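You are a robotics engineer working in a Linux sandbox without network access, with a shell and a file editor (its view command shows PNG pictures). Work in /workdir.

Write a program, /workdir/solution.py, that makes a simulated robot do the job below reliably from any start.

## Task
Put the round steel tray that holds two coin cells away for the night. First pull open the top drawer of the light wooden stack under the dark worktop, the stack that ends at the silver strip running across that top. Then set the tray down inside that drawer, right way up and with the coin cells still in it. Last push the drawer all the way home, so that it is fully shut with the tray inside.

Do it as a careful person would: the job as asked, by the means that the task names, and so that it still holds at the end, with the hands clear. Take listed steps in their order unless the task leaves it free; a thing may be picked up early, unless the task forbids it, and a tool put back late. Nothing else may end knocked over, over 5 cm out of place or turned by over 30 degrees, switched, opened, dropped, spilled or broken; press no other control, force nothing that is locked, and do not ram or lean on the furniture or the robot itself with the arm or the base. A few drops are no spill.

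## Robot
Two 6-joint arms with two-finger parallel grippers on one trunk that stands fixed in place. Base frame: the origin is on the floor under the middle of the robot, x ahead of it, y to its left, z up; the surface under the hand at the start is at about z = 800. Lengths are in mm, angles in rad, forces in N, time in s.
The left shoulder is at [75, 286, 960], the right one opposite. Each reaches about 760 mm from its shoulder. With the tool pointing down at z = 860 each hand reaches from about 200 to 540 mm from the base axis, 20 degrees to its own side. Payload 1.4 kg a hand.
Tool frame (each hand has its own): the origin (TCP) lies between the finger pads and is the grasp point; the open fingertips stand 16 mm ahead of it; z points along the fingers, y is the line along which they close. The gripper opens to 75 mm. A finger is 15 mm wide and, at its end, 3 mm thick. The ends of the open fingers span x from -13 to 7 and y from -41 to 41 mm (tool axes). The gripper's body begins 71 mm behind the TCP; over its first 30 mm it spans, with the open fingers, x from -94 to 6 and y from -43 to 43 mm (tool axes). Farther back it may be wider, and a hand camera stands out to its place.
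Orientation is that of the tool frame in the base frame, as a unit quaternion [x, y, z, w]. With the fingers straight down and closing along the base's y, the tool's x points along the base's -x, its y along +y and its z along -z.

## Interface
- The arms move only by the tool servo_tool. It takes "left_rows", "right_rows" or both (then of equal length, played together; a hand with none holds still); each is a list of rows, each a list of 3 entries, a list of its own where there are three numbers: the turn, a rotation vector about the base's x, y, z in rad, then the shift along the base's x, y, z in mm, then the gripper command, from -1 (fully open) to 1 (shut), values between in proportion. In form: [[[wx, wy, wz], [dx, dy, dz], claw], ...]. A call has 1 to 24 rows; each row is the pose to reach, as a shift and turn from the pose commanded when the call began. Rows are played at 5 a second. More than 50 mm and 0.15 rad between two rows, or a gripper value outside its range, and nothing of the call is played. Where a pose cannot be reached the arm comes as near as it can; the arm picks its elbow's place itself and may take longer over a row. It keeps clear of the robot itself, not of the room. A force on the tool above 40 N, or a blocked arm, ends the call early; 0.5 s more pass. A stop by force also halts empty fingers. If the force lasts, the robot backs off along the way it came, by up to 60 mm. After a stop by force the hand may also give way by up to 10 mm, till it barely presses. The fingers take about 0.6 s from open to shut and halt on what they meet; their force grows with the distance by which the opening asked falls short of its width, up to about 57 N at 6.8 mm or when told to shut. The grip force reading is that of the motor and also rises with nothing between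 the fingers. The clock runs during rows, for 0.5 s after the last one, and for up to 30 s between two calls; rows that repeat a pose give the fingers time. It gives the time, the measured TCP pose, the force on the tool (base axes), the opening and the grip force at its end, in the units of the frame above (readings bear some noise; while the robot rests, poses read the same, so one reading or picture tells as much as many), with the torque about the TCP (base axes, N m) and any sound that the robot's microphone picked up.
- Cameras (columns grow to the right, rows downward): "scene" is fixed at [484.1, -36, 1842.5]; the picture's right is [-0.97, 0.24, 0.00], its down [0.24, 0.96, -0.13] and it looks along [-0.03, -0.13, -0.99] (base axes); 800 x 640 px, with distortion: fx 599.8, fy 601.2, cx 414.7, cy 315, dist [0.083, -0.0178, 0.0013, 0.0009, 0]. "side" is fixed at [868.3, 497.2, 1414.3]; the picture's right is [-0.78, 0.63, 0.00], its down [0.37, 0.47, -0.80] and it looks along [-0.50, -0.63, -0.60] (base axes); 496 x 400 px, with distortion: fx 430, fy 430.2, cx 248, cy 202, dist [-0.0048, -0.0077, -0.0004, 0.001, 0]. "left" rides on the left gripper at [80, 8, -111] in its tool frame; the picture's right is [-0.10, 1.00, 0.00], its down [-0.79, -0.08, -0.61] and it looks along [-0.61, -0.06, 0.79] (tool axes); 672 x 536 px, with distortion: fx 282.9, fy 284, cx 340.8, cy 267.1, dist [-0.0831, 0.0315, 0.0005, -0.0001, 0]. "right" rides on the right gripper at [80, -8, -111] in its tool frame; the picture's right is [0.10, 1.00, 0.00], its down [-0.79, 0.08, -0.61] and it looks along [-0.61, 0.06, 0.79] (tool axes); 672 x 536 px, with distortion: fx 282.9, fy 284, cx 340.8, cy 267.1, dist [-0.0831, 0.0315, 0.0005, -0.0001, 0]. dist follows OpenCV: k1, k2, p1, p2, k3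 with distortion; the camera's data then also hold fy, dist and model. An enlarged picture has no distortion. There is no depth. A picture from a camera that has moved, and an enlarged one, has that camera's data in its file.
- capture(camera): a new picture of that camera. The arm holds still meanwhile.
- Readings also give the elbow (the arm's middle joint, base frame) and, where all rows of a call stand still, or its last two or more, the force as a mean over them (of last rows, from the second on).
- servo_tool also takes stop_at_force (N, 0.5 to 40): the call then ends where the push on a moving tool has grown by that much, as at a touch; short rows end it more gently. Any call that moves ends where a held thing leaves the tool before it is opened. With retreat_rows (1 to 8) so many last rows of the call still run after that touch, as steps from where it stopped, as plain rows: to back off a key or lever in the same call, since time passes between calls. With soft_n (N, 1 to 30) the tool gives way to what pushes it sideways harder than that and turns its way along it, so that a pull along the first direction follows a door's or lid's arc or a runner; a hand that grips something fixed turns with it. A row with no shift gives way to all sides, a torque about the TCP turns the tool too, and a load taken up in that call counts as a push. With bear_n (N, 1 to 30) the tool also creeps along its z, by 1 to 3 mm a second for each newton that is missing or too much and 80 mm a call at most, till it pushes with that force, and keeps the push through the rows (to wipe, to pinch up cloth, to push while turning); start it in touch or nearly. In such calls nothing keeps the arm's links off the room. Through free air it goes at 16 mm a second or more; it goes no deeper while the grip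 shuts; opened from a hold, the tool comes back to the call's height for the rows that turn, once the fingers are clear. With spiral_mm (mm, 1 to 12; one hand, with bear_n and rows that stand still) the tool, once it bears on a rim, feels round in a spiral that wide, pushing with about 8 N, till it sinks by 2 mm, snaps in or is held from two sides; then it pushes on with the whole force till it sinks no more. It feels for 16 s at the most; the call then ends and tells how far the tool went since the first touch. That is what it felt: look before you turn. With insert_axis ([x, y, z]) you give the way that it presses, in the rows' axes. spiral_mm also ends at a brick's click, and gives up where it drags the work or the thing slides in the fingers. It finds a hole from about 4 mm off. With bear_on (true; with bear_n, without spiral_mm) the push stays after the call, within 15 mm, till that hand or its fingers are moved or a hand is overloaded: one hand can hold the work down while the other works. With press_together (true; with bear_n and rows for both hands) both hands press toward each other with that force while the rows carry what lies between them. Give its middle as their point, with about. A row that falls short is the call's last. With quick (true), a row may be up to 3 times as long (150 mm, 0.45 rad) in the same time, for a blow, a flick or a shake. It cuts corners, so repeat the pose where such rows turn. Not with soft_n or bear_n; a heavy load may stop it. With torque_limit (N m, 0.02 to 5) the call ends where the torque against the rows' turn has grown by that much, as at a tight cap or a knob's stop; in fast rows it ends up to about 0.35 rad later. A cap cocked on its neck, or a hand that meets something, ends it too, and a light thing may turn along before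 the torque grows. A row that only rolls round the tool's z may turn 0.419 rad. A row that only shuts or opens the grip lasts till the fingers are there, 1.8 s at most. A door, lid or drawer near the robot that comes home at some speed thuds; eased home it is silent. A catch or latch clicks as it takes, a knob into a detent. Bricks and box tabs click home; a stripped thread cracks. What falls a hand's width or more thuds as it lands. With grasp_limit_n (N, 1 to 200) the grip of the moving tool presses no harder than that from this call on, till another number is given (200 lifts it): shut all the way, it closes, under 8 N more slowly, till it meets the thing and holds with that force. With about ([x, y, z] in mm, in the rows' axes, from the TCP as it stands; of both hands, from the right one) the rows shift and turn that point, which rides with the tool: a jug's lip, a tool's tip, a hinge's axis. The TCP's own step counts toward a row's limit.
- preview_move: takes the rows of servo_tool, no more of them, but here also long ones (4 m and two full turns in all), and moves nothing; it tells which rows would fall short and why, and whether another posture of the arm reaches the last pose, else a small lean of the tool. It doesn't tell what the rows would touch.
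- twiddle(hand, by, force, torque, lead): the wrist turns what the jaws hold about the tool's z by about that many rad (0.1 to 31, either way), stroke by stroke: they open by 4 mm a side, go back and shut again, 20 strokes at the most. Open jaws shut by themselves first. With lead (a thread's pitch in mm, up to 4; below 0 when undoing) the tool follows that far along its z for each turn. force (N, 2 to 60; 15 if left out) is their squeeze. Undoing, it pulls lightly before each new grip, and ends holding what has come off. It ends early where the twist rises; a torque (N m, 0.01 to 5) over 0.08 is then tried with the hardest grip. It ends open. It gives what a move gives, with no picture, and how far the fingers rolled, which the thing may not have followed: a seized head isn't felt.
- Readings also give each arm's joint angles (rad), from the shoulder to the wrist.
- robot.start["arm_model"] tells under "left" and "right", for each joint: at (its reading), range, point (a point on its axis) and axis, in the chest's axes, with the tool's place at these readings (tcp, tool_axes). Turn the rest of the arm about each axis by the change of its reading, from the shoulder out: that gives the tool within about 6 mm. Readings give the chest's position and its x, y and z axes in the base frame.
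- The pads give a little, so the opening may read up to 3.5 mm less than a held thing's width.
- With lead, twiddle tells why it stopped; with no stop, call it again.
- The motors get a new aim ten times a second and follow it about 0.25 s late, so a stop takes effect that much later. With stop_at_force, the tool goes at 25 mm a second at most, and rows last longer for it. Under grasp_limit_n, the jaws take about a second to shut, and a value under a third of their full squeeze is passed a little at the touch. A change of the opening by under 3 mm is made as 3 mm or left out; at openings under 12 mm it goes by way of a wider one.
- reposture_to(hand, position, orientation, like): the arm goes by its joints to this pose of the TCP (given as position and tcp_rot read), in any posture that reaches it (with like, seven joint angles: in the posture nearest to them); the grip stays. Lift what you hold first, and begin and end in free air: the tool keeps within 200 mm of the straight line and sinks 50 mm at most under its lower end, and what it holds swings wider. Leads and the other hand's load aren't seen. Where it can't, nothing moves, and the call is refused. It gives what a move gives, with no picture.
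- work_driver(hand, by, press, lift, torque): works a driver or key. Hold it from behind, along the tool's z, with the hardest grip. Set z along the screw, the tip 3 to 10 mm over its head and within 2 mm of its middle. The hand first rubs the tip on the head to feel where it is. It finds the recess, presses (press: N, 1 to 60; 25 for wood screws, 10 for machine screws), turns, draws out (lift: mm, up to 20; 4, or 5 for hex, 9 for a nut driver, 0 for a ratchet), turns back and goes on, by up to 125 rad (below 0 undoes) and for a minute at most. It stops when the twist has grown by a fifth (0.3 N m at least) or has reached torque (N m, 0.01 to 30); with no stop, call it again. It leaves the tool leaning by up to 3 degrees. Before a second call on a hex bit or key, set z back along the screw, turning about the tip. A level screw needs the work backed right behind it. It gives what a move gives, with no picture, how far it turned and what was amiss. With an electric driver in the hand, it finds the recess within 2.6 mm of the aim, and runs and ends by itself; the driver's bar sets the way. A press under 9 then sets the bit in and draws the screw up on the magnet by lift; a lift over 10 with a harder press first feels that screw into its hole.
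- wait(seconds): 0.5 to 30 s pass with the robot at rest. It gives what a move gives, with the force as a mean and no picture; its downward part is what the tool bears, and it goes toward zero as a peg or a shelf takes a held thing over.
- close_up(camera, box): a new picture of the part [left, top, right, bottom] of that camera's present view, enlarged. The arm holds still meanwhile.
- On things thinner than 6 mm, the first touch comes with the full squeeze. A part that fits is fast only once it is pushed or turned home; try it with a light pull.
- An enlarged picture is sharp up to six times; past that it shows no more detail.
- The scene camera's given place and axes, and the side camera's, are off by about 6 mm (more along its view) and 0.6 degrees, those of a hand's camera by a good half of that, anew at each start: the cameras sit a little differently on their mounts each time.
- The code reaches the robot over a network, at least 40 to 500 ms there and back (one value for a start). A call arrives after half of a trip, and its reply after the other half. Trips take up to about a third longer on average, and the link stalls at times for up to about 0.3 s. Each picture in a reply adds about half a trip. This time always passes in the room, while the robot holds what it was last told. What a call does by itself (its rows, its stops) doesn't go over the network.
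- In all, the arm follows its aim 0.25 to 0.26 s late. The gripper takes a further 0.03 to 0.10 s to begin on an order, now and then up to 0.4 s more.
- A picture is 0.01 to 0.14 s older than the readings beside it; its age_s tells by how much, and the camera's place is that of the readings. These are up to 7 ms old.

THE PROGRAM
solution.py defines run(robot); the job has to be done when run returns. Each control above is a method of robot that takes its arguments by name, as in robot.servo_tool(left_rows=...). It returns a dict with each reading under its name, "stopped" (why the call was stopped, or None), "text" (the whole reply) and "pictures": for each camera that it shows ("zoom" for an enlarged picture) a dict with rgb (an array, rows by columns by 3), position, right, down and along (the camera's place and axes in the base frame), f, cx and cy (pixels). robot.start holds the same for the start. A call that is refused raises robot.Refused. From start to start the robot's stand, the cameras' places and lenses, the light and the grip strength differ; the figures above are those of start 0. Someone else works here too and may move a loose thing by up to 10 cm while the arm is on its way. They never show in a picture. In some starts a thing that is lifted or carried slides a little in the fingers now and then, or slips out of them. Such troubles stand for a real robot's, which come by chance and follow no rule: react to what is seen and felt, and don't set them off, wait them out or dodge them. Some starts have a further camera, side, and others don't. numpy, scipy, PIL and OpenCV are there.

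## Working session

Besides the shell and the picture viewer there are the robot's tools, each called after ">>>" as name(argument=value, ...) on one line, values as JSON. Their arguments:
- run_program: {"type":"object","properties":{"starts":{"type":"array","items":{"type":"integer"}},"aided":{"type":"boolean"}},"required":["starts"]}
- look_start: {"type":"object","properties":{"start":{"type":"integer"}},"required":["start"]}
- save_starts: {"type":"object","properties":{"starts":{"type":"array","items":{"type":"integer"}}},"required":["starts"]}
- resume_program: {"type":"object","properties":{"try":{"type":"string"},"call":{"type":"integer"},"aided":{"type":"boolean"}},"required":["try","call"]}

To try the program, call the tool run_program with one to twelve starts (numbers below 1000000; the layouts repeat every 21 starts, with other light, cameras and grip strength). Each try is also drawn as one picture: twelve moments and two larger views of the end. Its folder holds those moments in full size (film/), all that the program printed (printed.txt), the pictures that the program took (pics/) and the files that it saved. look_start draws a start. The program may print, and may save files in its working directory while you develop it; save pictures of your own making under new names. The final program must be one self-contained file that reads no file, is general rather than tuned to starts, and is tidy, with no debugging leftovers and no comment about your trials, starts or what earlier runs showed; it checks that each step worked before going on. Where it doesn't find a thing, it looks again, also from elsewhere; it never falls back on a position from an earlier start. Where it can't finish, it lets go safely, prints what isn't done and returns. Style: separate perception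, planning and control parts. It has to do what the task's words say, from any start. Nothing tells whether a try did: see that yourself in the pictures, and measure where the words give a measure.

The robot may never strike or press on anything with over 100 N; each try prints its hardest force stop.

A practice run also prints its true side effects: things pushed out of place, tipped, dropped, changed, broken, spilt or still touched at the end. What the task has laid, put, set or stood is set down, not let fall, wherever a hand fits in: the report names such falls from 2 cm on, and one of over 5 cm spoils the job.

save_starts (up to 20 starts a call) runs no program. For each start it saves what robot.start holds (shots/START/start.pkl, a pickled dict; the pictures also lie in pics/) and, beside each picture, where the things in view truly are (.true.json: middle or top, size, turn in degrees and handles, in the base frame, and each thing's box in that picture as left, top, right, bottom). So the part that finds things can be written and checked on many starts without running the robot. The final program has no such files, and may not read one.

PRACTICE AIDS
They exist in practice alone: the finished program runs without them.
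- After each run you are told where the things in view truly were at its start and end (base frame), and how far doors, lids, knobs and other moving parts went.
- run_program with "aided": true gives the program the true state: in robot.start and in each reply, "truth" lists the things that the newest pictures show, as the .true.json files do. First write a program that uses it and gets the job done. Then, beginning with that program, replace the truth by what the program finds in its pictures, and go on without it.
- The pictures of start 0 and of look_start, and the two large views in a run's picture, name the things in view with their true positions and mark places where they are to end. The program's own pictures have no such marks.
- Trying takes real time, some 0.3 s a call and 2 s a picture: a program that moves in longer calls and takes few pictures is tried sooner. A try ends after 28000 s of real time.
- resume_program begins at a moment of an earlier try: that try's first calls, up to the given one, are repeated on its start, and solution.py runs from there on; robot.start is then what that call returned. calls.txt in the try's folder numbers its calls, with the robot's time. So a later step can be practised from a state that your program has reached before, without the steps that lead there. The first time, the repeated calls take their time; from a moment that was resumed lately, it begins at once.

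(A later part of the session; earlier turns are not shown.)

```bash
cd /workdir; wc -l src/*.py solution.py; cat src/head.py src/k_const.py src/k_kin.py src/k_view.py
```

```text
     9 src/head.py
   128 src/k_arm.py
    13 src/k_const.py
   370 src/k_job.py
   122 src/k_kin.py
    27 src/k_lip.py
   139 src/k_plan.py
   113 src/k_tray.py
   155 src/k_view.py
  1102 solution.py
  2178 total
import re
from collections import namedtuple
from itertools import product

import cv2
import numpy as np
from scipy.ndimage import uniform_filter1d
from scipy.optimize import least_squares
from scipy.spatial.transform import Rotation
# The bench and the tray (mm); left and right as for someone who faces the bench.
WORKTOP_Z, WORKTOP_UNDERSIDE_Z, WORKTOP_DEPTH = 800.0, 769.0, 300.0
STRIP_FROM_MIDDLE = 190.0  # from the drawer's middle to the left side of the strip
LIP_Z, LIP_HEIGHT, LIP_OVERHANG = 749.0, 18.0, 14.4  # the pull along the top of the drawer's front
LIP_SPAN = WORKTOP_Z - LIP_Z
INNER_HALF_WIDTH, FRONT_THICKNESS, FLOOR_Z = 183.0, 45.0, 590.0
WIDE_OPEN = 340.0
TRAY_RADIUS, TRAY_FOOT_RADIUS, TRAY_HEIGHT = 54.5, 43.0, 30.0
TRAY_FLARE = 22.0  # of its wall, in degrees
TRAY_WEIGHT = 3.3  # N
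CELL_RADIUS, CELL_DEPTH = 10.0, 13.0  # the cells lie this far under the rim


# ---------------------------------------------------------------- kinematics

UP = np.array([0.0, 0.0, 1.0])
SIGN = {"left": 1, "right": -1}
JOINT_RANGE = np.array([[-2.58, 3.02], [-1.536, 2.059], [0.035, 3.054],
                        [-1.536, 1.536], [0.035, 3.107], [-2.059, 2.059]])
UPPER_ARM, FOREARM, FOREARM_BEND = 264.0, np.hypot(245, 60), np.arctan2(60, 245)
WRIST_LINK, SHOULDER_OFFSET = 74.0, 20.0
WRIST_IN_TOOL = np.array([-44.0, 0.0, -166.3])
JOINT_STIFFNESS = np.array([80.0, 80.0, 80.0, 10.0, 10.0, 10.0])  # N m / rad
JOINT_FRICTION = np.array([2.0, 13.5, 5.0, 9.5, 2.0, 2.0]) / 1000  # rad by which a moving joint trails
TIP_AHEAD, FULL_GAP = 16.0, 75.0


def unit(v):
    v = np.asarray(v, float)
    return v / np.linalg.norm(v)


def flat(v):
    return np.array([v[0], v[1], 0.0])


def turned(v, degrees):
    """v turned about the vertical."""
    return Rotation.from_euler("z", degrees, degrees=True).apply(v)


def arm_base(side):
    return np.array([60.0, 300.0 * SIGN[side], 960.0])


def tool_axes(heading, tilt, roll=0.0):
    """Fingers tilted from straight down toward heading, then rolled about themselves (degrees)."""
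    h, t = unit(flat(heading)), np.radians(tilt)
    z = h * np.sin(t) - UP * np.cos(t)
    x = -h * np.cos(t) - UP * np.sin(t)
    return np.column_stack([x, np.cross(z, x), z]) @ Rotation.from_euler("z", roll, degrees=True).as_matrix()


def joints_for(side, p, R):
    """The six joint angles (elbow up) for a tool pose, or None if it lies too far."""
    s = SIGN[side]
    wrist = p + R @ WRIST_IN_TOOL - arm_base(side)
    ahead = unit(flat(wrist))
    z = R[:, 2]
    lean = np.arctan2(z @ ahead, z[2])
    if lean < -1:
        lean += 2 * np.pi
    r = wrist @ ahead - SHOULDER_OFFSET - WRIST_LINK * np.sin(lean)
    h = wrist[2] - WRIST_LINK * np.cos(lean)
    cos_elbow = (r * r + h * h - UPPER_ARM ** 2 - FOREARM ** 2) / (2 * UPPER_ARM * FOREARM)
    if abs(cos_elbow) > 1:
        return None
    elbow = np.arccos(cos_elbow)
    q2 = np.arctan2(r, h) - np.arctan2(FOREARM * np.sin(elbow), UPPER_ARM + FOREARM * cos_elbow)
    q3 = elbow + FOREARM_BEND
    x0 = ahead * np.cos(lean) - UP * np.sin(lean)
    return np.array([-s * np.arctan2(ahead[1], ahead[0]), q2, q3, lean - q2 - q3,
                     np.arccos(np.clip(-s * (z @ np.cross(UP, ahead)), -1, 1)),
                     -s * np.arctan2(np.cross(x0, R[:, 0]) @ z, x0 @ R[:, 0])])


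def arm_chain(side, q):
    """Tool position and axes, and each joint's point and axis, at the joint angles q."""
    s = SIGN[side]
    rest_points = np.array([[60, 300 * s, 919], [80, 300 * s, 960], [80, 300 * s, 1224],
                            [20, 300 * s, 1469], [20, 300 * s, 1543], [20, 300 * s, 1543]], float)
    rest_axes = np.array([[0, 0, -s], [0, 1, 0], [0, 1, 0], [0, 1, 0], [-s, 0, 0], [0, 1, 0]], float)
    R, t, points, axes = np.eye(3), np.zeros(3), [], []
    for point, axis, angle in zip(rest_points, rest_axes, q):
        points.append(R @ point + t)
        axes.append(R @ axis)
        step = Rotation.from_rotvec(axis * angle).as_matrix()
        t = R @ (point - step @ point) + t
        R = R @ step
    tool = R @ np.array([[1, 0, 0], [0, 0, -s], [0, s, 0]], float)
    return points[5] - tool @ WRIST_IN_TOOL, tool, np.array(points), np.array(axes)


def joint_room(q):
    """How far (rad) the joints are from their stops and the elbow from being stretched."""
    if q is None:
        return -1.0
    return min(np.minimum(q - JOINT_RANGE[:, 0], JOINT_RANGE[:, 1] - q).min(), q[2] - FOREARM_BEND - 0.3)


def pose_room(side, p, R):
    return joint_room(joints_for(side, p, R))


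def command_for(side, before, pose, load):
    """The pose to command so that the soft arm, coming from before, rests at pose.
    load is None, or a point in tool axes and the force that the tool exerts there."""
    q_before, q = joints_for(side, *before), joints_for(side, *pose)
    if q_before is None or q is None:
        return pose
    lead = JOINT_FRICTION * np.clip((q - q_before) / 0.001, -1, 1)
    if load is not None:
        _, _, points, axes = arm_chain(side, q)
        torques = np.einsum("ij,ij->i", axes, np.cross(pose[0] + pose[1] @ load[0] - points, load[1])) / 1000
        lead += torques / JOINT_STIFFNESS
    return arm_chain(side, q + lead)[:2]


def blend(start, end, t):
    """The pose a fraction t of the straight way from start to end."""
    turn = Rotation.from_matrix(end[1] @ start[1].T).as_rotvec()
    return start[0] + t * (end[0] - start[0]), Rotation.from_rotvec(t * turn).as_matrix() @ start[1]


def pose_distance(a, b):
    return np.linalg.norm(b[0] - a[0]), Rotation.from_matrix(b[1] @ a[1].T).magnitude()


def steps_between(start, end, longest, widest):
    """Even steps from start to end, none longer (mm) or turning more (rad) than given."""
    distance, angle = pose_distance(start, end)
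    count = max(1, int(np.ceil(max(distance / longest, angle / widest))))
    return [blend(start, end, (i + 1) / count) for i in range(count)]


# ---------------------------------------------------------------- perception

class View:
    """One picture with its camera: looks up the picture at points of the base frame."""

    def __init__(self, picture, hand_pose=None, gap=FULL_GAP):
        self.position = np.array(picture["position"], float)
        self.axes = np.array([picture["right"], picture["down"], picture["along"]], float)
        self.focal = np.array([picture["f"], picture.get("fy", picture["f"])], float)
        self.centre = np.array([picture["cx"], picture["cy"]], float)
        self.dist = np.array(picture.get("dist", np.zeros(5)), float)
        rgb = np.asarray(picture["rgb"], np.float32)[..., :3]
        self.size = np.array(rgb.shape[1::-1])
        red, green, blue = np.log(cv2.GaussianBlur(rgb, (0, 0), 0.7) + 8).transpose(2, 0, 1)
        self.tones = np.dstack([(red + 2 * green + blue) / 4, red - green, green - blue])  # light, red, yellow
        self.clear = np.ones(rgb.shape[:2], np.uint8)
        if hand_pose is not None:
            self._hide_gripper(*hand_pose, gap)

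    def _hide_gripper(self, p, R, gap):
        parts = [[(x, y, z) for x in (-94, 8) for y in (-54, 54) for z in (-52, -85)]]
        for s in (-1, 1):
            parts.append([(x, s * (gap / 2 + y), 17) for x in (-6, 8) for y in (-2, 5)] +
                         [(x, s * (gap / 2 + y), -54) for x in (-94, 8) for y in (-2, 28)])
        for corners in parts:
            pixels = self.project(p + np.array(corners, float) @ R.T)[0]
            cv2.fillConvexPoly(self.clear, cv2.convexHull(pixels.astype(np.int32)), 0)
        self.clear[int(0.78 * self.size[1]):] = 0
        self.clear = cv2.erode(self.clear, np.ones((7, 7), np.uint8))

    def project(self, points):
        """Pixels of the points, and whether they lie in the picture."""
        c = (np.asarray(points, float) - self.position) @ self.axes.T
        x, y = np.moveaxis(c[..., :2] / np.maximum(c[..., 2:], 1.0), -1, 0)
        k1, k2, p1, p2, k3 = self.dist
        r2 = np.minimum(x * x + y * y, 4.0)
        gain = 1 + r2 * (k1 + r2 * (k2 + r2 * k3))
        pixels = np.stack([x * gain + 2 * p1 * x * y + p2 * (r2 + 2 * x * x),
                           y * gain + 2 * p2 * x * y + p1 * (r2 + 2 * y * y)], -1) * self.focal + self.centre
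        return pixels, (c[..., 2] > 1) & (r2 < 4) & ((pixels > 1) & (pixels < self.size - 2)).all(-1)

    def sample(self, points):
        """Tones at a two-dimensional array of points, and which of them can be seen."""
        pixels, inside = self.project(points)
        pixels = np.clip(pixels, -10, 10000).astype(np.float32)
        tones = cv2.remap(self.tones, pixels, None, cv2.INTER_LINEAR, borderMode=cv2.BORDER_REPLICATE)
        return tones, inside & (cv2.remap(self.clear, pixels, None, cv2.INTER_NEAREST) > 0)

    def looks_dark(self, tones):
        """Dark and without much colour, as the worktop is."""
        limit = np.percentile(self.tones[::4, ::4, 0], 95) - 0.55
        return (tones[..., 0] < limit) & (tones[..., 1] < 0.22) & (np.abs(tones[..., 2] - 0.18) < 0.22)


def grid(origin, axis_a, steps_a, axis_b, steps_b):
    return origin + np.multiply.outer(steps_a, axis_a)[:, None] + np.multiply.outer(steps_b, axis_b)[None]


class Bench:
    """Axes on the worktop's front edge: out points away from the bench, right runs along the edge."""

    def __init__(self, origin, out):
        self.origin, self.out = flat(origin), unit(flat(out))
        self.right = np.cross(UP, self.out)

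    def at(self, out, right, z):
        return self.origin + out * self.out + right * self.right + z * UP

    def locate(self, p):
        return np.array([(p - self.origin) @ self.out, (p - self.origin) @ self.right, p[2]])

    def plane(self, outs, rights, z):
        return grid(self.at(0, 0, z), self.out, outs, self.right, rights)


def find_dark_band(view):
    """The dark worktop as a band of known depth in front of the robot; a rough Bench or None."""
    points = grid(WORKTOP_Z * UP, np.array([1.0, 0, 0]), np.arange(240, 1300, 8.0),
                  np.array([0, 1.0, 0]), np.arange(-900, 900, 8.0))
    tones, seen = view.sample(points)
    votes, points = np.where(view.looks_dark(tones), 1.0, -1.0)[seen], points[seen]
    cell, flank = 5.0, np.full(12, -2.0)
    pattern = np.concatenate([flank, np.ones(int(WORKTOP_DEPTH / cell)), flank])
    best_score, best = 600, None
    for angle in np.arange(-100, 101, 1.5):
        inward = turned([1.0, 0, 0], angle)
        bins = np.clip(points @ inward / cell, 0, 299).astype(int)
        scores = np.correlate(np.bincount(bins, votes, 300)[20:220], pattern)
        if scores.max() > best_score:
            best_score = scores.max()
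            best = Bench(inward * cell * (20 + len(flank) + scores.argmax()), -inward)
    return best


def find_edge(view):
    """The worktop's front edge as a Bench whose origin lies anywhere on it, or None."""
    bench = find_dark_band(view)
    if bench is None:
        return None
    rights = np.arange(-1100, 1100, 5.0)
    for reach in (45, 16):
        tones, seen = view.sample(bench.plane(np.arange(-250, -50, 5.0), rights, WORKTOP_Z))
        dark = seen & view.looks_dark(tones)
        if dark.sum() < 300:
            return None
        outs = np.arange(-reach - 10, reach + 11, 1.0)
        across, seen = view.sample(bench.plane(outs, rights, WORKTOP_Z))
        across = across - np.median(tones[dark], axis=0)
        unlike = np.clip(across[..., 0] + 2 * across[..., 1], 0.1, 0.6)
        step = cv2.filter2D(unlike, -1, np.repeat([-0.1, 0, 0.1], [10, 1, 10])[:, None])[10:-10]
        good = seen.all(0) & (step.max(0) > 0.2)
        line = fit_line(rights[good], outs[10:-10][step.argmax(0)][good], 2.5)
        if line is None:
            return None
        slope, offset = line
        bench = Bench(bench.at(offset, 0, 0), bench.out - slope * bench.right)
    # From in front, the worktop's dark face shows too, so that the line found is its lower edge.
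    camera_out, _, camera_z = bench.locate(view.position)
    shift = max(camera_out, 0) * (WORKTOP_Z - WORKTOP_UNDERSIDE_Z) / (camera_z - WORKTOP_Z)
    return Bench(bench.at(-shift, 0, 0), bench.out)


def fit_line(x, y, tolerance):
    """Slope and offset of the line that most points lie on, or None if there are too few."""
    if len(x) < 40:
        return None
    best = np.zeros(len(x), bool)
    for i, j in np.random.default_rng(0).integers(len(x), size=(200, 2)):
        if abs(x[i] - x[j]) > 40 * tolerance:
            near = np.abs(y - y[i] - (x - x[i]) * (y[j] - y[i]) / (x[j] - x[i])) < tolerance
            best = near if near.sum() > best.sum() else best
    return np.polyfit(x[best], y[best], 1) if best.sum() >= 40 else None


def find_strip(view, bench):
    """The point where the left side of the silver strip meets the front edge, or None."""
    outs, rights = np.arange(-285, -10, 4.0), np.arange(-1100, 1100, 2.0)
    tones, seen = view.sample(bench.plane(outs, rights, WORKTOP_Z))
    dark = seen & view.looks_dark(tones)
    if not dark.any():
        return None
    relative = tones - np.median(tones[dark], axis=0)
    silver = seen & (relative[..., 0] > 0.5) & (relative[..., 1] < 0.12) & (relative[..., 2] < 0.2)
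    dark_before = cv2.filter2D(dark.astype(np.float32), -1, np.full((1, 20), 1 / 20), anchor=(19, 0))
    silver_after = cv2.filter2D(silver.astype(np.float32), -1, np.full((1, 12), 1 / 12), anchor=(0, 0))
    border = (dark_before > 0.8) & (silver_after > 0.7)
    best_length, best = 130, None
    for slant in np.arange(-0.15, 0.151, 0.015):
        length = 4 * sum(np.roll(row, -int(round(slant * out / 2))).astype(int) for row, out in zip(border, outs))
        length = np.convolve(length, [0.25, 0.5, 0.25], "same") * (1 - abs(slant))
        if length.max() > best_length:
            best_length, best = length.max(), bench.at(0, rights[length.argmax()], WORKTOP_Z)
    return best
```

```bash
cd /workdir; cat src/k_arm.py; cat dev/dbg.py dev/build.sh
```

```text
# ---------------------------------------------------------------- control

class Trouble(Exception):
    """A step cannot be done."""


class Arm:
    """One arm. Keeps track of the commanded pose and turns absolute poses into rows."""

    def __init__(self, robot, side):
        self.robot, self.side, self.reading = robot, side, robot.start
        self.aim = self.sent = self.pose  # aim: where the tool is to rest; sent: that, allowing for the load
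        self.load = None                  # a point in tool axes, and the force that the tool exerts there
        self.opening = self.gap

    @property
    def pose(self):
        return (np.array(self.reading[f"{self.side}_position"], float),
                Rotation.from_quat(self.reading[f"{self.side}_tcp_rot"]).as_matrix())

    @property
    def gap(self):
        return float(self.reading[f"{self.side}_finger_gap"])

    @property
    def force(self):
        return np.array(self.reading[f"{self.side}_contact_force"], float)

    def point(self, in_tool):
        p, R = self.pose
        return p + R @ in_tool

    def look(self):
        return View(self.robot.capture(camera=self.side)["pictures"][self.side], self.pose, self.gap)

    def _play(self, commands, **options):
        claw = float(np.clip(1 - 2 * self.opening / FULL_GAP, -1, 1))
        commands = [step for pair in zip([self.sent] + commands, commands) for step in steps_between(*pair, 48, 0.145)]
        for first in range(0, len(commands), 24):
            chunk, (p0, R0) = commands[first:first + 24], self.sent
            rows = [[Rotation.from_matrix(R @ R0.T).as_rotvec().tolist(), (p - p0).tolist(), claw] for p, R in chunk]
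            self.reading = self.robot.servo_tool(**{f"{self.side}_rows": rows}, **options)
            short = re.search(r"row (\d+): .*short by ([\d.]+) mm", self.reading["text"])
            if self.reading["stopped"] or short:
                self.aim = self.sent = self.pose
                if not self.reading["stopped"] and float(short[2]) < 2:  # that row's place was still reached
                    self.sent = chunk[int(short[1]) - 1]
                return False
            self.sent = chunk[-1]
        return True

    def _follow(self, poses):
        pairs, self.aim = zip([self.aim] + poses, poses), poses[-1]
        return self._play([command_for(self.side, before, pose, self.load) for before, pose in pairs])

    def line(self, p, R=None, step=30.0):
        """Straight to a pose at step mm a row; False if the robot stopped on the way."""
        return self._follow(steps_between(self.aim, (p, self.aim[1] if R is None else R), step, min(0.12, step / 150)))

    def shift(self, by, step=10.0):
        return self.line(self.aim[0] + by, step=step)

    def swing(self, p, R):
        """Through free air to a pose, evenly in the joints; False if the robot stopped on the way."""
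        start, end = joints_for(self.side, *self.aim), joints_for(self.side, p, R)
        if start is None or end is None:
            return self.line(p, R)
        poses = [self.aim]
        fine = [arm_chain(self.side, start + t * (end - start))[:2] for t in np.linspace(0, 1, 120)]
        for pose, following in zip(fine, fine[1:] + [(p, R)]):
            distance, angle = pose_distance(poses[-1], following)
            if distance > 40 or angle > 0.13:
                poses.append(pose)
        return self._follow(poses[1:] + [(p, R)])

    def park(self):
        self.load = None
        p, R = self.pose
        if p[2] < 880:
            self.line(flat(p) + 890 * UP, R)
        self.swing(*park_pose(self.side))

    def withdraw(self):
        """Out of whatever the fingers are at, and away."""
        if np.linalg.norm(self.pose[0] - park_pose(self.side)[0]) > 50:
            self.relax(self.pose[1])
            self.grip(min(self.gap + 25, FULL_GAP))
            self.line(*backed_off(self.pose, 50), step=10)
            self.park()

    def reach(self, p, R, in_tool=np.zeros(3), step=30.0):
        """Brings a point of the tool straight to p, then takes up the lag of the soft joints."""
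        moved = self.line(p - R @ in_tool, R, step)
        for _ in range(2):
            error = p - self.point(in_tool)
            if moved and 2 < np.linalg.norm(error) < 45:
                moved = self.shift(error)
        return moved

    def feel(self, in_tool, direction, distance, lag, step=3.0, rows=1):
        """Creeps along direction till that point of the tool is held back by lag.
        Returns where the point stands then, or None if nothing was met."""
        start = self.point(in_tool)
        for travel in np.arange(step, distance + lag + step, step):
            gone = self.point(in_tool) - start
            drift = gone - (gone @ direction) * direction
            nudge = step * direction - 0.4 * np.clip(drift, -4, 4)
            moved = self.shift(nudge, np.linalg.norm(nudge) / (rows - 0.1))
            behind = travel - (self.point(in_tool) - start) @ direction
            trace(self, travel, behind, -self.force @ direction, drift)
            if not moved or behind > lag or -self.force @ direction > 23:
                return self.point(in_tool)
        return None

    def relax(self, R, by=np.zeros(3)):
        """Stops pressing on what the tool touches."""
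        self.load = None
        return self.line(self.pose[0] + by, R, step=5)

    def grip(self, opening, force=200):
        self.opening = opening
        for _ in range(2):
            before = self.gap
            self._play([self.sent] * 3, grasp_limit_n=force)
            if abs(self.gap - opening) < 1 or abs(self.gap - before) < 0.5:
                break


import pickle
np.set_printoptions(precision=1, suppress=True, linewidth=200)
DBG=[]; LOG=open('log.txt','w',buffering=1)
def things(r):
    t=r.get('truth') or []; return t['things'] if isinstance(t,dict) else t
def tr(r,name): return [x for x in things(r) if x['name']==name]
def note(*a): print('    #',*[str(x).replace('array','').replace('np.float64','') for x in a],file=LOG)
def trace(arm,travel,behind,res,drift): print('       feel %.0f behind %.1f res %.1f drift %.1f'%(travel,behind,res,np.linalg.norm(drift)),file=LOG)
def rep(arm,job,tag,tip=np.zeros(3)):
    b=job.bench; r=arm.reading; F=np.array(r[arm.side+'_contact_force'])
    print('%-7s %5.1f'%(tag,r['time_s']),'aim',b.locate(arm.aim[0]+arm.aim[1]@tip),'at',b.locate(arm.point(tip)),'F',np.array([F@b.out,F@b.right,F[2]]),'gap',arm.gap,'q3 %.2f'%r[arm.side+'_joint angles'][3],'op %.0f'%job.opening,
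      [x['now'] for x in tr(r,'left top drawer') if 'now' in x],[(b.locate(np.array(x['centre'])).round().astype(int).tolist(),x['tilt']) for x in tr(r,'steel parts dish') if not isinstance(job,Drawer)],r['stopped'] or '',r.get('sound') or '',file=LOG)
def held(c):
    arm=c.arm; p,R=arm.pose; toward=np.sign(R[2,1]); flare=np.radians(TRAY_FLARE)
    inward,normal=np.array([0,toward*np.cos(flare),np.sin(flare)]),np.array([0,toward*np.sin(flare),-np.cos(flare)])
    centre=HELD_RIM@np.array([[-1.0,0,0],inward,normal])
    t=fit_rim(arm.look(),Tray(p+R@centre,R@normal),p[2]>840 and c.bench.locate(p)[0]<0)
    note('held',t and ((t.centre-p)@R-centre,100*(t.normal@R-normal)))
_pl=Arm._play
def _play(self,poses,**o):
    ok=_pl(self,poses,**o)
    t=self.reading['text']
    if not ok or 'out of reach' in t or 'sound' in t.lower() or 'heard' in t.lower():
        for f in (LOG,None): print('    !',self.side,self.reading['time_s'],(self.reading['stopped'] or '')[:90],'|',[l for l in t.split('\n') if 'out of reach' in l or 'sound' in l.lower() or 'heard' in l.lower()],file=f)
    return ok
Arm._play=_play
cd /workdir/src; cat head.py k_const.py k_kin.py k_view.py k_lip.py k_tray.py k_plan.py k_arm.py k_job.py ../dev/dbg.py $1 > ../solution.py
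```

```bash
cd /workdir; cat src/k_job.py
```

```text
class Lookout:
    """Finds things from afar: with the fixed cameras, and failing that with the hands held high."""

    def __init__(self, robot, arms):
        self.robot, self.arms = robot, arms

    def fixed_view(self, name):
        return View(self.robot.capture(camera=name)["pictures"][name])

    def views(self):
        for name in ("scene", "side"):
            if name in self.robot.start["pictures"]:
                yield self.fixed_view(name)
        for inward, arm in product((25, -10), self.arms.values()):
            arm.opening = FULL_GAP
            arm.swing(*lookout_pose(arm.side, inward))
            view = arm.look()
            arm.park()
            yield view

    def find_bench(self):
        """The Bench with its origin over the middle of the drawer."""
        edge = None
        for view in self.views():
            edge = edge or find_edge(view)
            corner = edge and find_strip(view, edge)
            if corner is not None:
                return Bench(corner - STRIP_FROM_MIDDLE * edge.right, edge.out)
        raise Trouble("the worktop and its silver strip were not found")

    def tray_candidates(self, bench):
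        for view in self.views():
            match, tray = find_tray(view, bench, (-330, 0), (-450, 350), WORKTOP_Z + TRAY_HEIGHT)
            note('candidate', bench.locate(tray.centre), match)
            if match > 0.28:
                yield tray


class Drawer:
    """Opens and shuts the top drawer with one arm. Keeps the drawer's place as that arm reads it."""

    def __init__(self, arms, bench):
        self.spot = choose_spot(bench)
        if self.spot is None:
            raise Trouble("the drawer is out of reach")
        self.arm, self.strokes = arms[self.spot.side], plan_strokes(bench, self.spot)
        self.bench, self.lip_z, self.opening = bench, LIP_Z, 0.0
        self.droop = 0.0  # degrees by which the fingers point lower than they read
        note(self.spot, self.strokes.merit, self.strokes.ajar)

    def open(self):
        arm = self.arm
        arm.opening = FULL_GAP
        arm.swing(self.bench.at(150, self.spot.right, 860), front_axes(self.bench, self.spot, pitch=-25))
        for trim in (0, 0, -6, 6, -12, 12, 0, 0):
            if self.opening < 25:
                self.sight_lip()
                eased = self.ease_out(trim)
                self.strokes = plan_strokes(self.bench, self.spot, self.lip_z, self.droop)
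                if not eased:
                    continue
            if self.opening < self.strokes.ajar - 25 and not self.pull(self.strokes.near, self.strokes.ajar):
                continue
            if self.pull(self.strokes.far, WIDE_OPEN):
                arm.park()
                return
        raise Trouble("the drawer could not be pulled open")

    def place_tip(self, R, out, z, step=15.0):
        """Brings the lower fingertip to a place in front of the drawer; returns the tip in tool axes."""
        tip = lower_tip(R, self.arm.opening)
        self.arm.reach(self.bench.at(out, self.spot.right, z), R, tip, step)
        return tip

    def move_edge(self, out):
        self.bench = Bench(self.bench.at(out, 0, 0), self.bench.out)

    def sight_lip(self):
        """Finds the lip with the hand's camera, since the arm's readings are too coarse to go by."""
        self.arm.opening, distance = FULL_GAP, 60
        rises = [-20, 20, -35, 35]
        for _ in range(6):
            self.place_tip(self.strokes.near, self.opening + distance, self.lip_z - 35, step=25)
            lip = find_lip(self.arm.look(), self.bench, self.spot.right)
            rep(self.arm,self,'sight',lower_tip(self.strokes.near,FULL_GAP)); note('lip',lip)
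            if lip is not None and abs(lip[0]) < 50:
                settled = distance < 40 and np.hypot(lip[0], lip[1] - self.lip_z) < 7
                self.move_edge(lip[0])
                self.lip_z, distance = lip[1], 35
                if settled:
                    return
            elif rises:
                self.lip_z = LIP_Z + rises.pop(0)
        if distance > 40:
            raise Trouble("the drawer's lip was not seen")

    def clamp(self, R, trim):
        """Takes the worktop's edge and the lip together, lightly; returns the levelled orientation or None."""
        arm = self.arm
        tip = self.place_tip(R, self.opening + 22, self.lip_z - 12 + trim)
        rep(arm,self,'before',tip)
        if arm.feel(tip, -self.bench.out, self.opening + 65, lag=4, step=3.5) is None:
            raise Trouble("the drawer's front was not felt where it was seen")
        rep(arm,self,'face',tip)
        self.opening = 0.0
        arm.relax(R)
        arm.grip(0, 28)
        tip = lower_tip(R, LIP_SPAN)
        rep(arm,self,'clamp',tip)
        if abs(arm.gap - LIP_SPAN) > 7:
            return None
        slope = 3 * (arm.gap - LIP_SPAN + 0.7)  # sloping fingers stay farther apart, and would slide off the lip
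        if slope > 2:
            self.droop = min(self.droop + slope, 12)
            R = front_axes(self.bench, self.spot, pitch=self.droop - 8)
            arm.line(arm.point(tip) - self.bench.out - R @ tip, R, step=4)
            rep(arm,self,'level',tip)
        return R

    def ease_out(self, trim):
        """The lip lies flush under the worktop, so no finger fits over it. Drawing back from the clamp,
        the upper finger slides on the worktop and the lower one brings the drawer out by a fingertip."""
        arm, out = self.arm, self.bench.out
        R = self.clamp(self.strokes.near, trim)
        if R is not None:
            tip = lower_tip(R, LIP_SPAN)
            start = arm.point(tip)
            self.move_edge(self.bench.locate(start)[0] + LIP_OVERHANG)
            self.lip_z = start[2]
            for lead in (14, 6, 4, 3, 3, 3, 3, 3, 3):
                moved = arm.shift(lead * out, 2)
                drawn = (arm.point(tip) - start) @ out
                rep(arm,self,'draw',tip)
                if not moved or drawn > 14 or arm.gap < LIP_SPAN - 6:
                    break
            self.opening = float(np.clip(drawn - 4, 0, LIP_OVERHANG))
            arm.relax(R)
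        arm.grip(FULL_GAP)
        arm.shift(35 * out)
        rep(arm,self,'eased',lower_tip(self.strokes.near,FULL_GAP))
        return self.opening > 4

    def holds_lip(self):
        return abs(self.arm.gap - LIP_HEIGHT - 1) < 5

    def pinch(self, R):
        """Shuts the fingers on the lip, as deep as the worktop's edge or the drawer's front allows."""
        arm, out = self.arm, self.bench.out
        arm.opening = LIP_HEIGHT + 22
        height = self.lip_z - 11
        arm.line(self.bench.at(self.opening + 30, self.spot.right, height) - R @ lower_tip(R, arm.opening), R, 15)
        tip = self.place_tip(R, self.opening + 12, height)
        rep(arm,self,'before',tip)
        arm.feel(tip, -out, 22, lag=3, step=2.5 if self.opening < 25 else 6)
        rep(arm,self,'in',tip)
        arm.relax(R)
        arm.grip(0)
        rep(arm,self,'pinch',lower_tip(R, LIP_HEIGHT))
        return self.holds_lip()

    def pull(self, R, target):
        """Pinches the lip and pulls the drawer out to target; True if it came."""
        arm, out, tip = self.arm, self.bench.out, lower_tip(R, LIP_HEIGHT)
        moving = self.pinch(R)
        if not moving:
            self.opening = max(self.opening - 15, 0.0)
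        arm.load = (tip, 4 * out)
        while moving and self.opening < target - 8:
            stroke, before = min(target - self.opening, 20 + self.opening / 2, 70), arm.point(tip)
            moving = arm.line(before + stroke * out - R @ tip, R, step=8) and self.holds_lip()
            if self.holds_lip():
                self.opening = self.bench.locate(arm.point(tip))[0] + LIP_OVERHANG / 2
                self.lip_z = arm.point(tip)[2]
            moving = moving and (arm.point(tip) - before) @ out > 0.2 * stroke
            rep(arm,self,'pull',tip)
        arm.relax(R)
        arm.grip(LIP_HEIGHT + 26)
        arm.shift(25 * out, 8)
        rep(arm,self,'let go',tip)
        return self.opening > target - 25

    def shut(self):
        """Pushes the drawer's front with the shut fingers, the last stretch slowly, till it goes no further."""
        arm, bench, right, height = self.arm, self.bench, self.spot.right, self.lip_z - 32
        first = plan_push(bench, self.spot, self.opening - 60, self.opening + 35, height)
        last = plan_push(bench, self.spot, -25, 60, height)
        tip = lower_tip(first, 0)
        arm.opening = 0
        arm.swing(bench.at(self.opening + 35, right, 860) - first @ tip, first)
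        arm.line(bench.at(self.opening + 35, right, height) - first @ tip, first, step=20)
        self.place_tip(first, self.opening + 10, height)
        rep(arm,self,'prepush',tip)
        stops = [np.inf]
        for _ in range(4):
            arm.load = (tip, -5 * bench.out)
            if bench.locate(arm.point(tip))[0] > 25:
                arm.line(bench.at(12, right, height) - last @ tip, last, step=9)
            rep(arm,self,'push',tip)
            face = arm.feel(tip, -bench.out, 55, lag=4, step=2.5, rows=2)
            rep(arm,self,'home',tip)
            arm.relax(last, 2 * bench.out)
            stops.append(np.inf if face is None else bench.locate(face)[0] + LIP_OVERHANG)
            if stops[-1] < 12 and stops[-2] - stops[-1] < 2:
                self.opening = 0.0
                break
        arm.shift(90 * bench.out, 15)
        arm.park()
        if self.opening > 0:
            raise Trouble("the drawer did not go all the way home")


class Carrier:
    """Moves the tray from the worktop into the open drawer."""

    def __init__(self, arms, lookout, bench, opening):
        self.arms, self.lookout, self.bench, self.opening = arms, lookout, bench, opening
        self.arm = self.goal = None
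        self.reads_high = 0.0  # by how much the arm's readings put the tray too high

    def stow(self):
        """Returns the number of coin cells seen in the tray once it stands in the drawer."""
        for _ in range(4):
            tray = self.search_worktop()
            if tray is not None:
                self.reads_high = tray.centre[2] - WORKTOP_Z - TRAY_HEIGHT
                self.move(tray, plan_grasp)
            if self.arm is None:
                break
            tray, cells = self.search_drawer()
            if tray is not None and not is_level(tray) and within_hand_room(self.bench, self.arm.side, tray, self.opening):
                self.move(self.close_in(tray, plan_place), plan_place)
                tray, cells = self.search_drawer()
            self.arm.park()
            if tray is not None:
                return cells
        raise Trouble("the tray could not be set into the drawer")

    def search_worktop(self):
        """Brings the open hand close over the tray's rim on the worktop; returns the tray or None."""
        for tray in self.lookout.tray_candidates(self.bench):
            side = choose_carrier(self.bench, tray, self.opening)
            if side is None:
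                continue
            if self.arm is not self.arms[side]:
                self.arm = self.arms[side]
                self.choose_goal()
            self.arm.opening = 40
            self.arm.swing(*backed_off(plan_grasp(self.bench, side, tray), 150))
            tray = self.close_in(self.sight(self.arm.look(), tray), plan_grasp)
            if tray is not None:
                return tray
            self.arm.park()
        return None

    def search_drawer(self):
        """The tray in the drawer as the hand sees it from above, or None, and the coin cells that show in it."""
        (p, R), found, cells = self.place_pose(), None, 0
        for rise in (100, 150, 210):
            self.travel(p + rise * UP, R)
            view = self.arm.look()
            tray = self.sight(view, Tray(self.goal.centre + self.reads_high * UP, UP))
            if tray is not None:
                found, cells = tray, max(cells, count_cells(view, self.bench, tray)); note('cells',cells,DBG[-2:])
            if cells == 2:
                break
        return found, cells

    def choose_goal(self):
        """Picks the tray's place on the drawer's floor, by the scene camera or else by the hand's."""
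        bench, side, out = self.bench, self.arm.side, drawer_middle(self.opening)
        limits = place_limits(bench, side)
        right = find_free_place(self.lookout.fixed_view("scene"), bench, out, limits)
        if right is None:
            p, R = plan_place(bench, side, stowed_tray(bench, self.opening, 0))
            self.arm.opening = FULL_GAP
            self.arm.swing(flat(p) + 900 * UP, R)
            self.arm.line(flat(p) + 810 * UP)
            right = find_free_place(self.arm.look(), bench, out, limits)
            self.arm.line(flat(p) + 920 * UP)
        self.goal = None if right is None else stowed_tray(bench, self.opening, right)
        if self.goal is None or plan_place(bench, side, self.goal) is None:
            raise Trouble("no free place for the tray was seen in the drawer")

    def place_pose(self):
        p, R = plan_place(self.bench, self.arm.side, self.goal)
        return p + self.reads_high * UP, R

    def sight(self, view, tray):
        """The tray near where it was thought to be, in a picture of the hand's camera, or None."""
        out, right, z = self.bench.locate(tray.centre)
        match, rough = find_tray(view, self.bench, (out - 130, out + 130), (right - 130, right + 130), z)
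        fine = fit_rim(view, rough, on_dark=z > WORKTOP_Z - 50) if match > 0.2 else None
        note('sight',self.bench.locate(rough.centre),match,fine and (self.bench.locate(fine.centre),np.degrees(np.arccos(fine.normal[2])))); rep(self.arm,self,'sight')
        return fine or (rough if match > 0.42 else None)

    def close_in(self, tray, plan):
        """Nears the rim in steps, looking again after each, till the tray is where it was last seen."""
        for distance in (60, 35, 60, 35, 60, 35):
            grasp = tray and plan(self.bench, self.arm.side, tray)
            if grasp is None:
                return None
            self.arm.reach(*backed_off(grasp, distance), step=20)
            before, tray = tray, self.sight(self.arm.look(), tray)
            if tray and distance < 40 and np.linalg.norm(tray.centre - before.centre) < 8:
                return tray
        return None

    def holds_tray(self):
        return 0.6 < self.arm.gap < 12

    def move(self, tray, plan):
        """Takes the tray by its wall and sets it down at the goal or, if the way is barred, where it stood."""
        arm = self.arm
        grasp = tray and plan(self.bench, arm.side, tray)
        if grasp is None:
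            return
        arm.reach(*backed_off(grasp, 28), step=10)
        arm.shift(28 * grasp[1][:, 2], 7)
        rep(arm,self,'at rim')
        arm.grip(0)
        rep(arm,self,'closed')
        if self.holds_tray():
            start = arm.pose[0], levelled(self.bench, arm.side, grasp[1])
            place = self.place_pose()
            arm.load = (place[1].T @ (self.goal.centre + self.reads_high * UP - place[0]), TRAY_WEIGHT * UP)
            arm.line(start[0] + 35 * UP, start[1], step=8); rep(arm,self,'lift'); held(self)
            for p, R in (place, start):
                if not self.holds_tray() or self.travel(p + 25 * UP, R):
                    break
            rep(arm,self,'down'); held(self)
            if self.holds_tray():
                arm.feel(np.zeros(3), -UP, 280, lag=6, step=4); rep(arm,self,'rest')
            arm.relax(arm.aim[1], -2 * UP); rep(arm,self,'unload')
        arm.grip(32); rep(arm,self,'open')
        arm.line(*backed_off((arm.pose[0], arm.aim[1]), 30), step=10); rep(arm,self,'away')
        arm.shift(45 * UP, 15)

    def travel(self, p, R):
        """To a pose over the worktop or in the drawer, clear of the worktop's edge; False if stopped on the way."""
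        arm = self.arm
        here = arm.pose[0]
        if np.linalg.norm(flat(p - here)) > 50:
            height = max(here[2], WORKTOP_Z + TRAY_HEIGHT + self.reads_high + 32) * UP
            if not (arm.line(flat(here) + height, step=18) and arm.reach(flat(p) + height, R, step=18)):
                return False
            rep(arm,self,'over')
        if arm.pose[0][2] > p[2] + 100 and not arm.reach(p + 85 * UP, R, step=18):
            return False
        return arm.reach(p, R, step=12)


def run(robot):
    arms = {side: Arm(robot, side) for side in SIGN}
    lookout = Lookout(robot, arms)
    undone = ["the drawer is not opened", "the tray is not in the drawer", "the drawer is not shut on the tray"]
    try:
        for arm in arms.values():
            arm.park()
        bench = lookout.find_bench()
        drawer = Drawer(arms, bench)
        drawer.open()
        undone.pop(0)
        if Carrier(arms, lookout, bench, drawer.opening).stow() < 2:
            print("Not sure: both coin cells could not be made out in the tray")
        undone.pop(0)
        drawer.shut()
    except (Trouble, robot.Refused) as trouble:
        print(f"Gave up, as {trouble}. Not done: {'; '.join(undone)}.")
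        for arm in arms.values():
            arm.withdraw()
```

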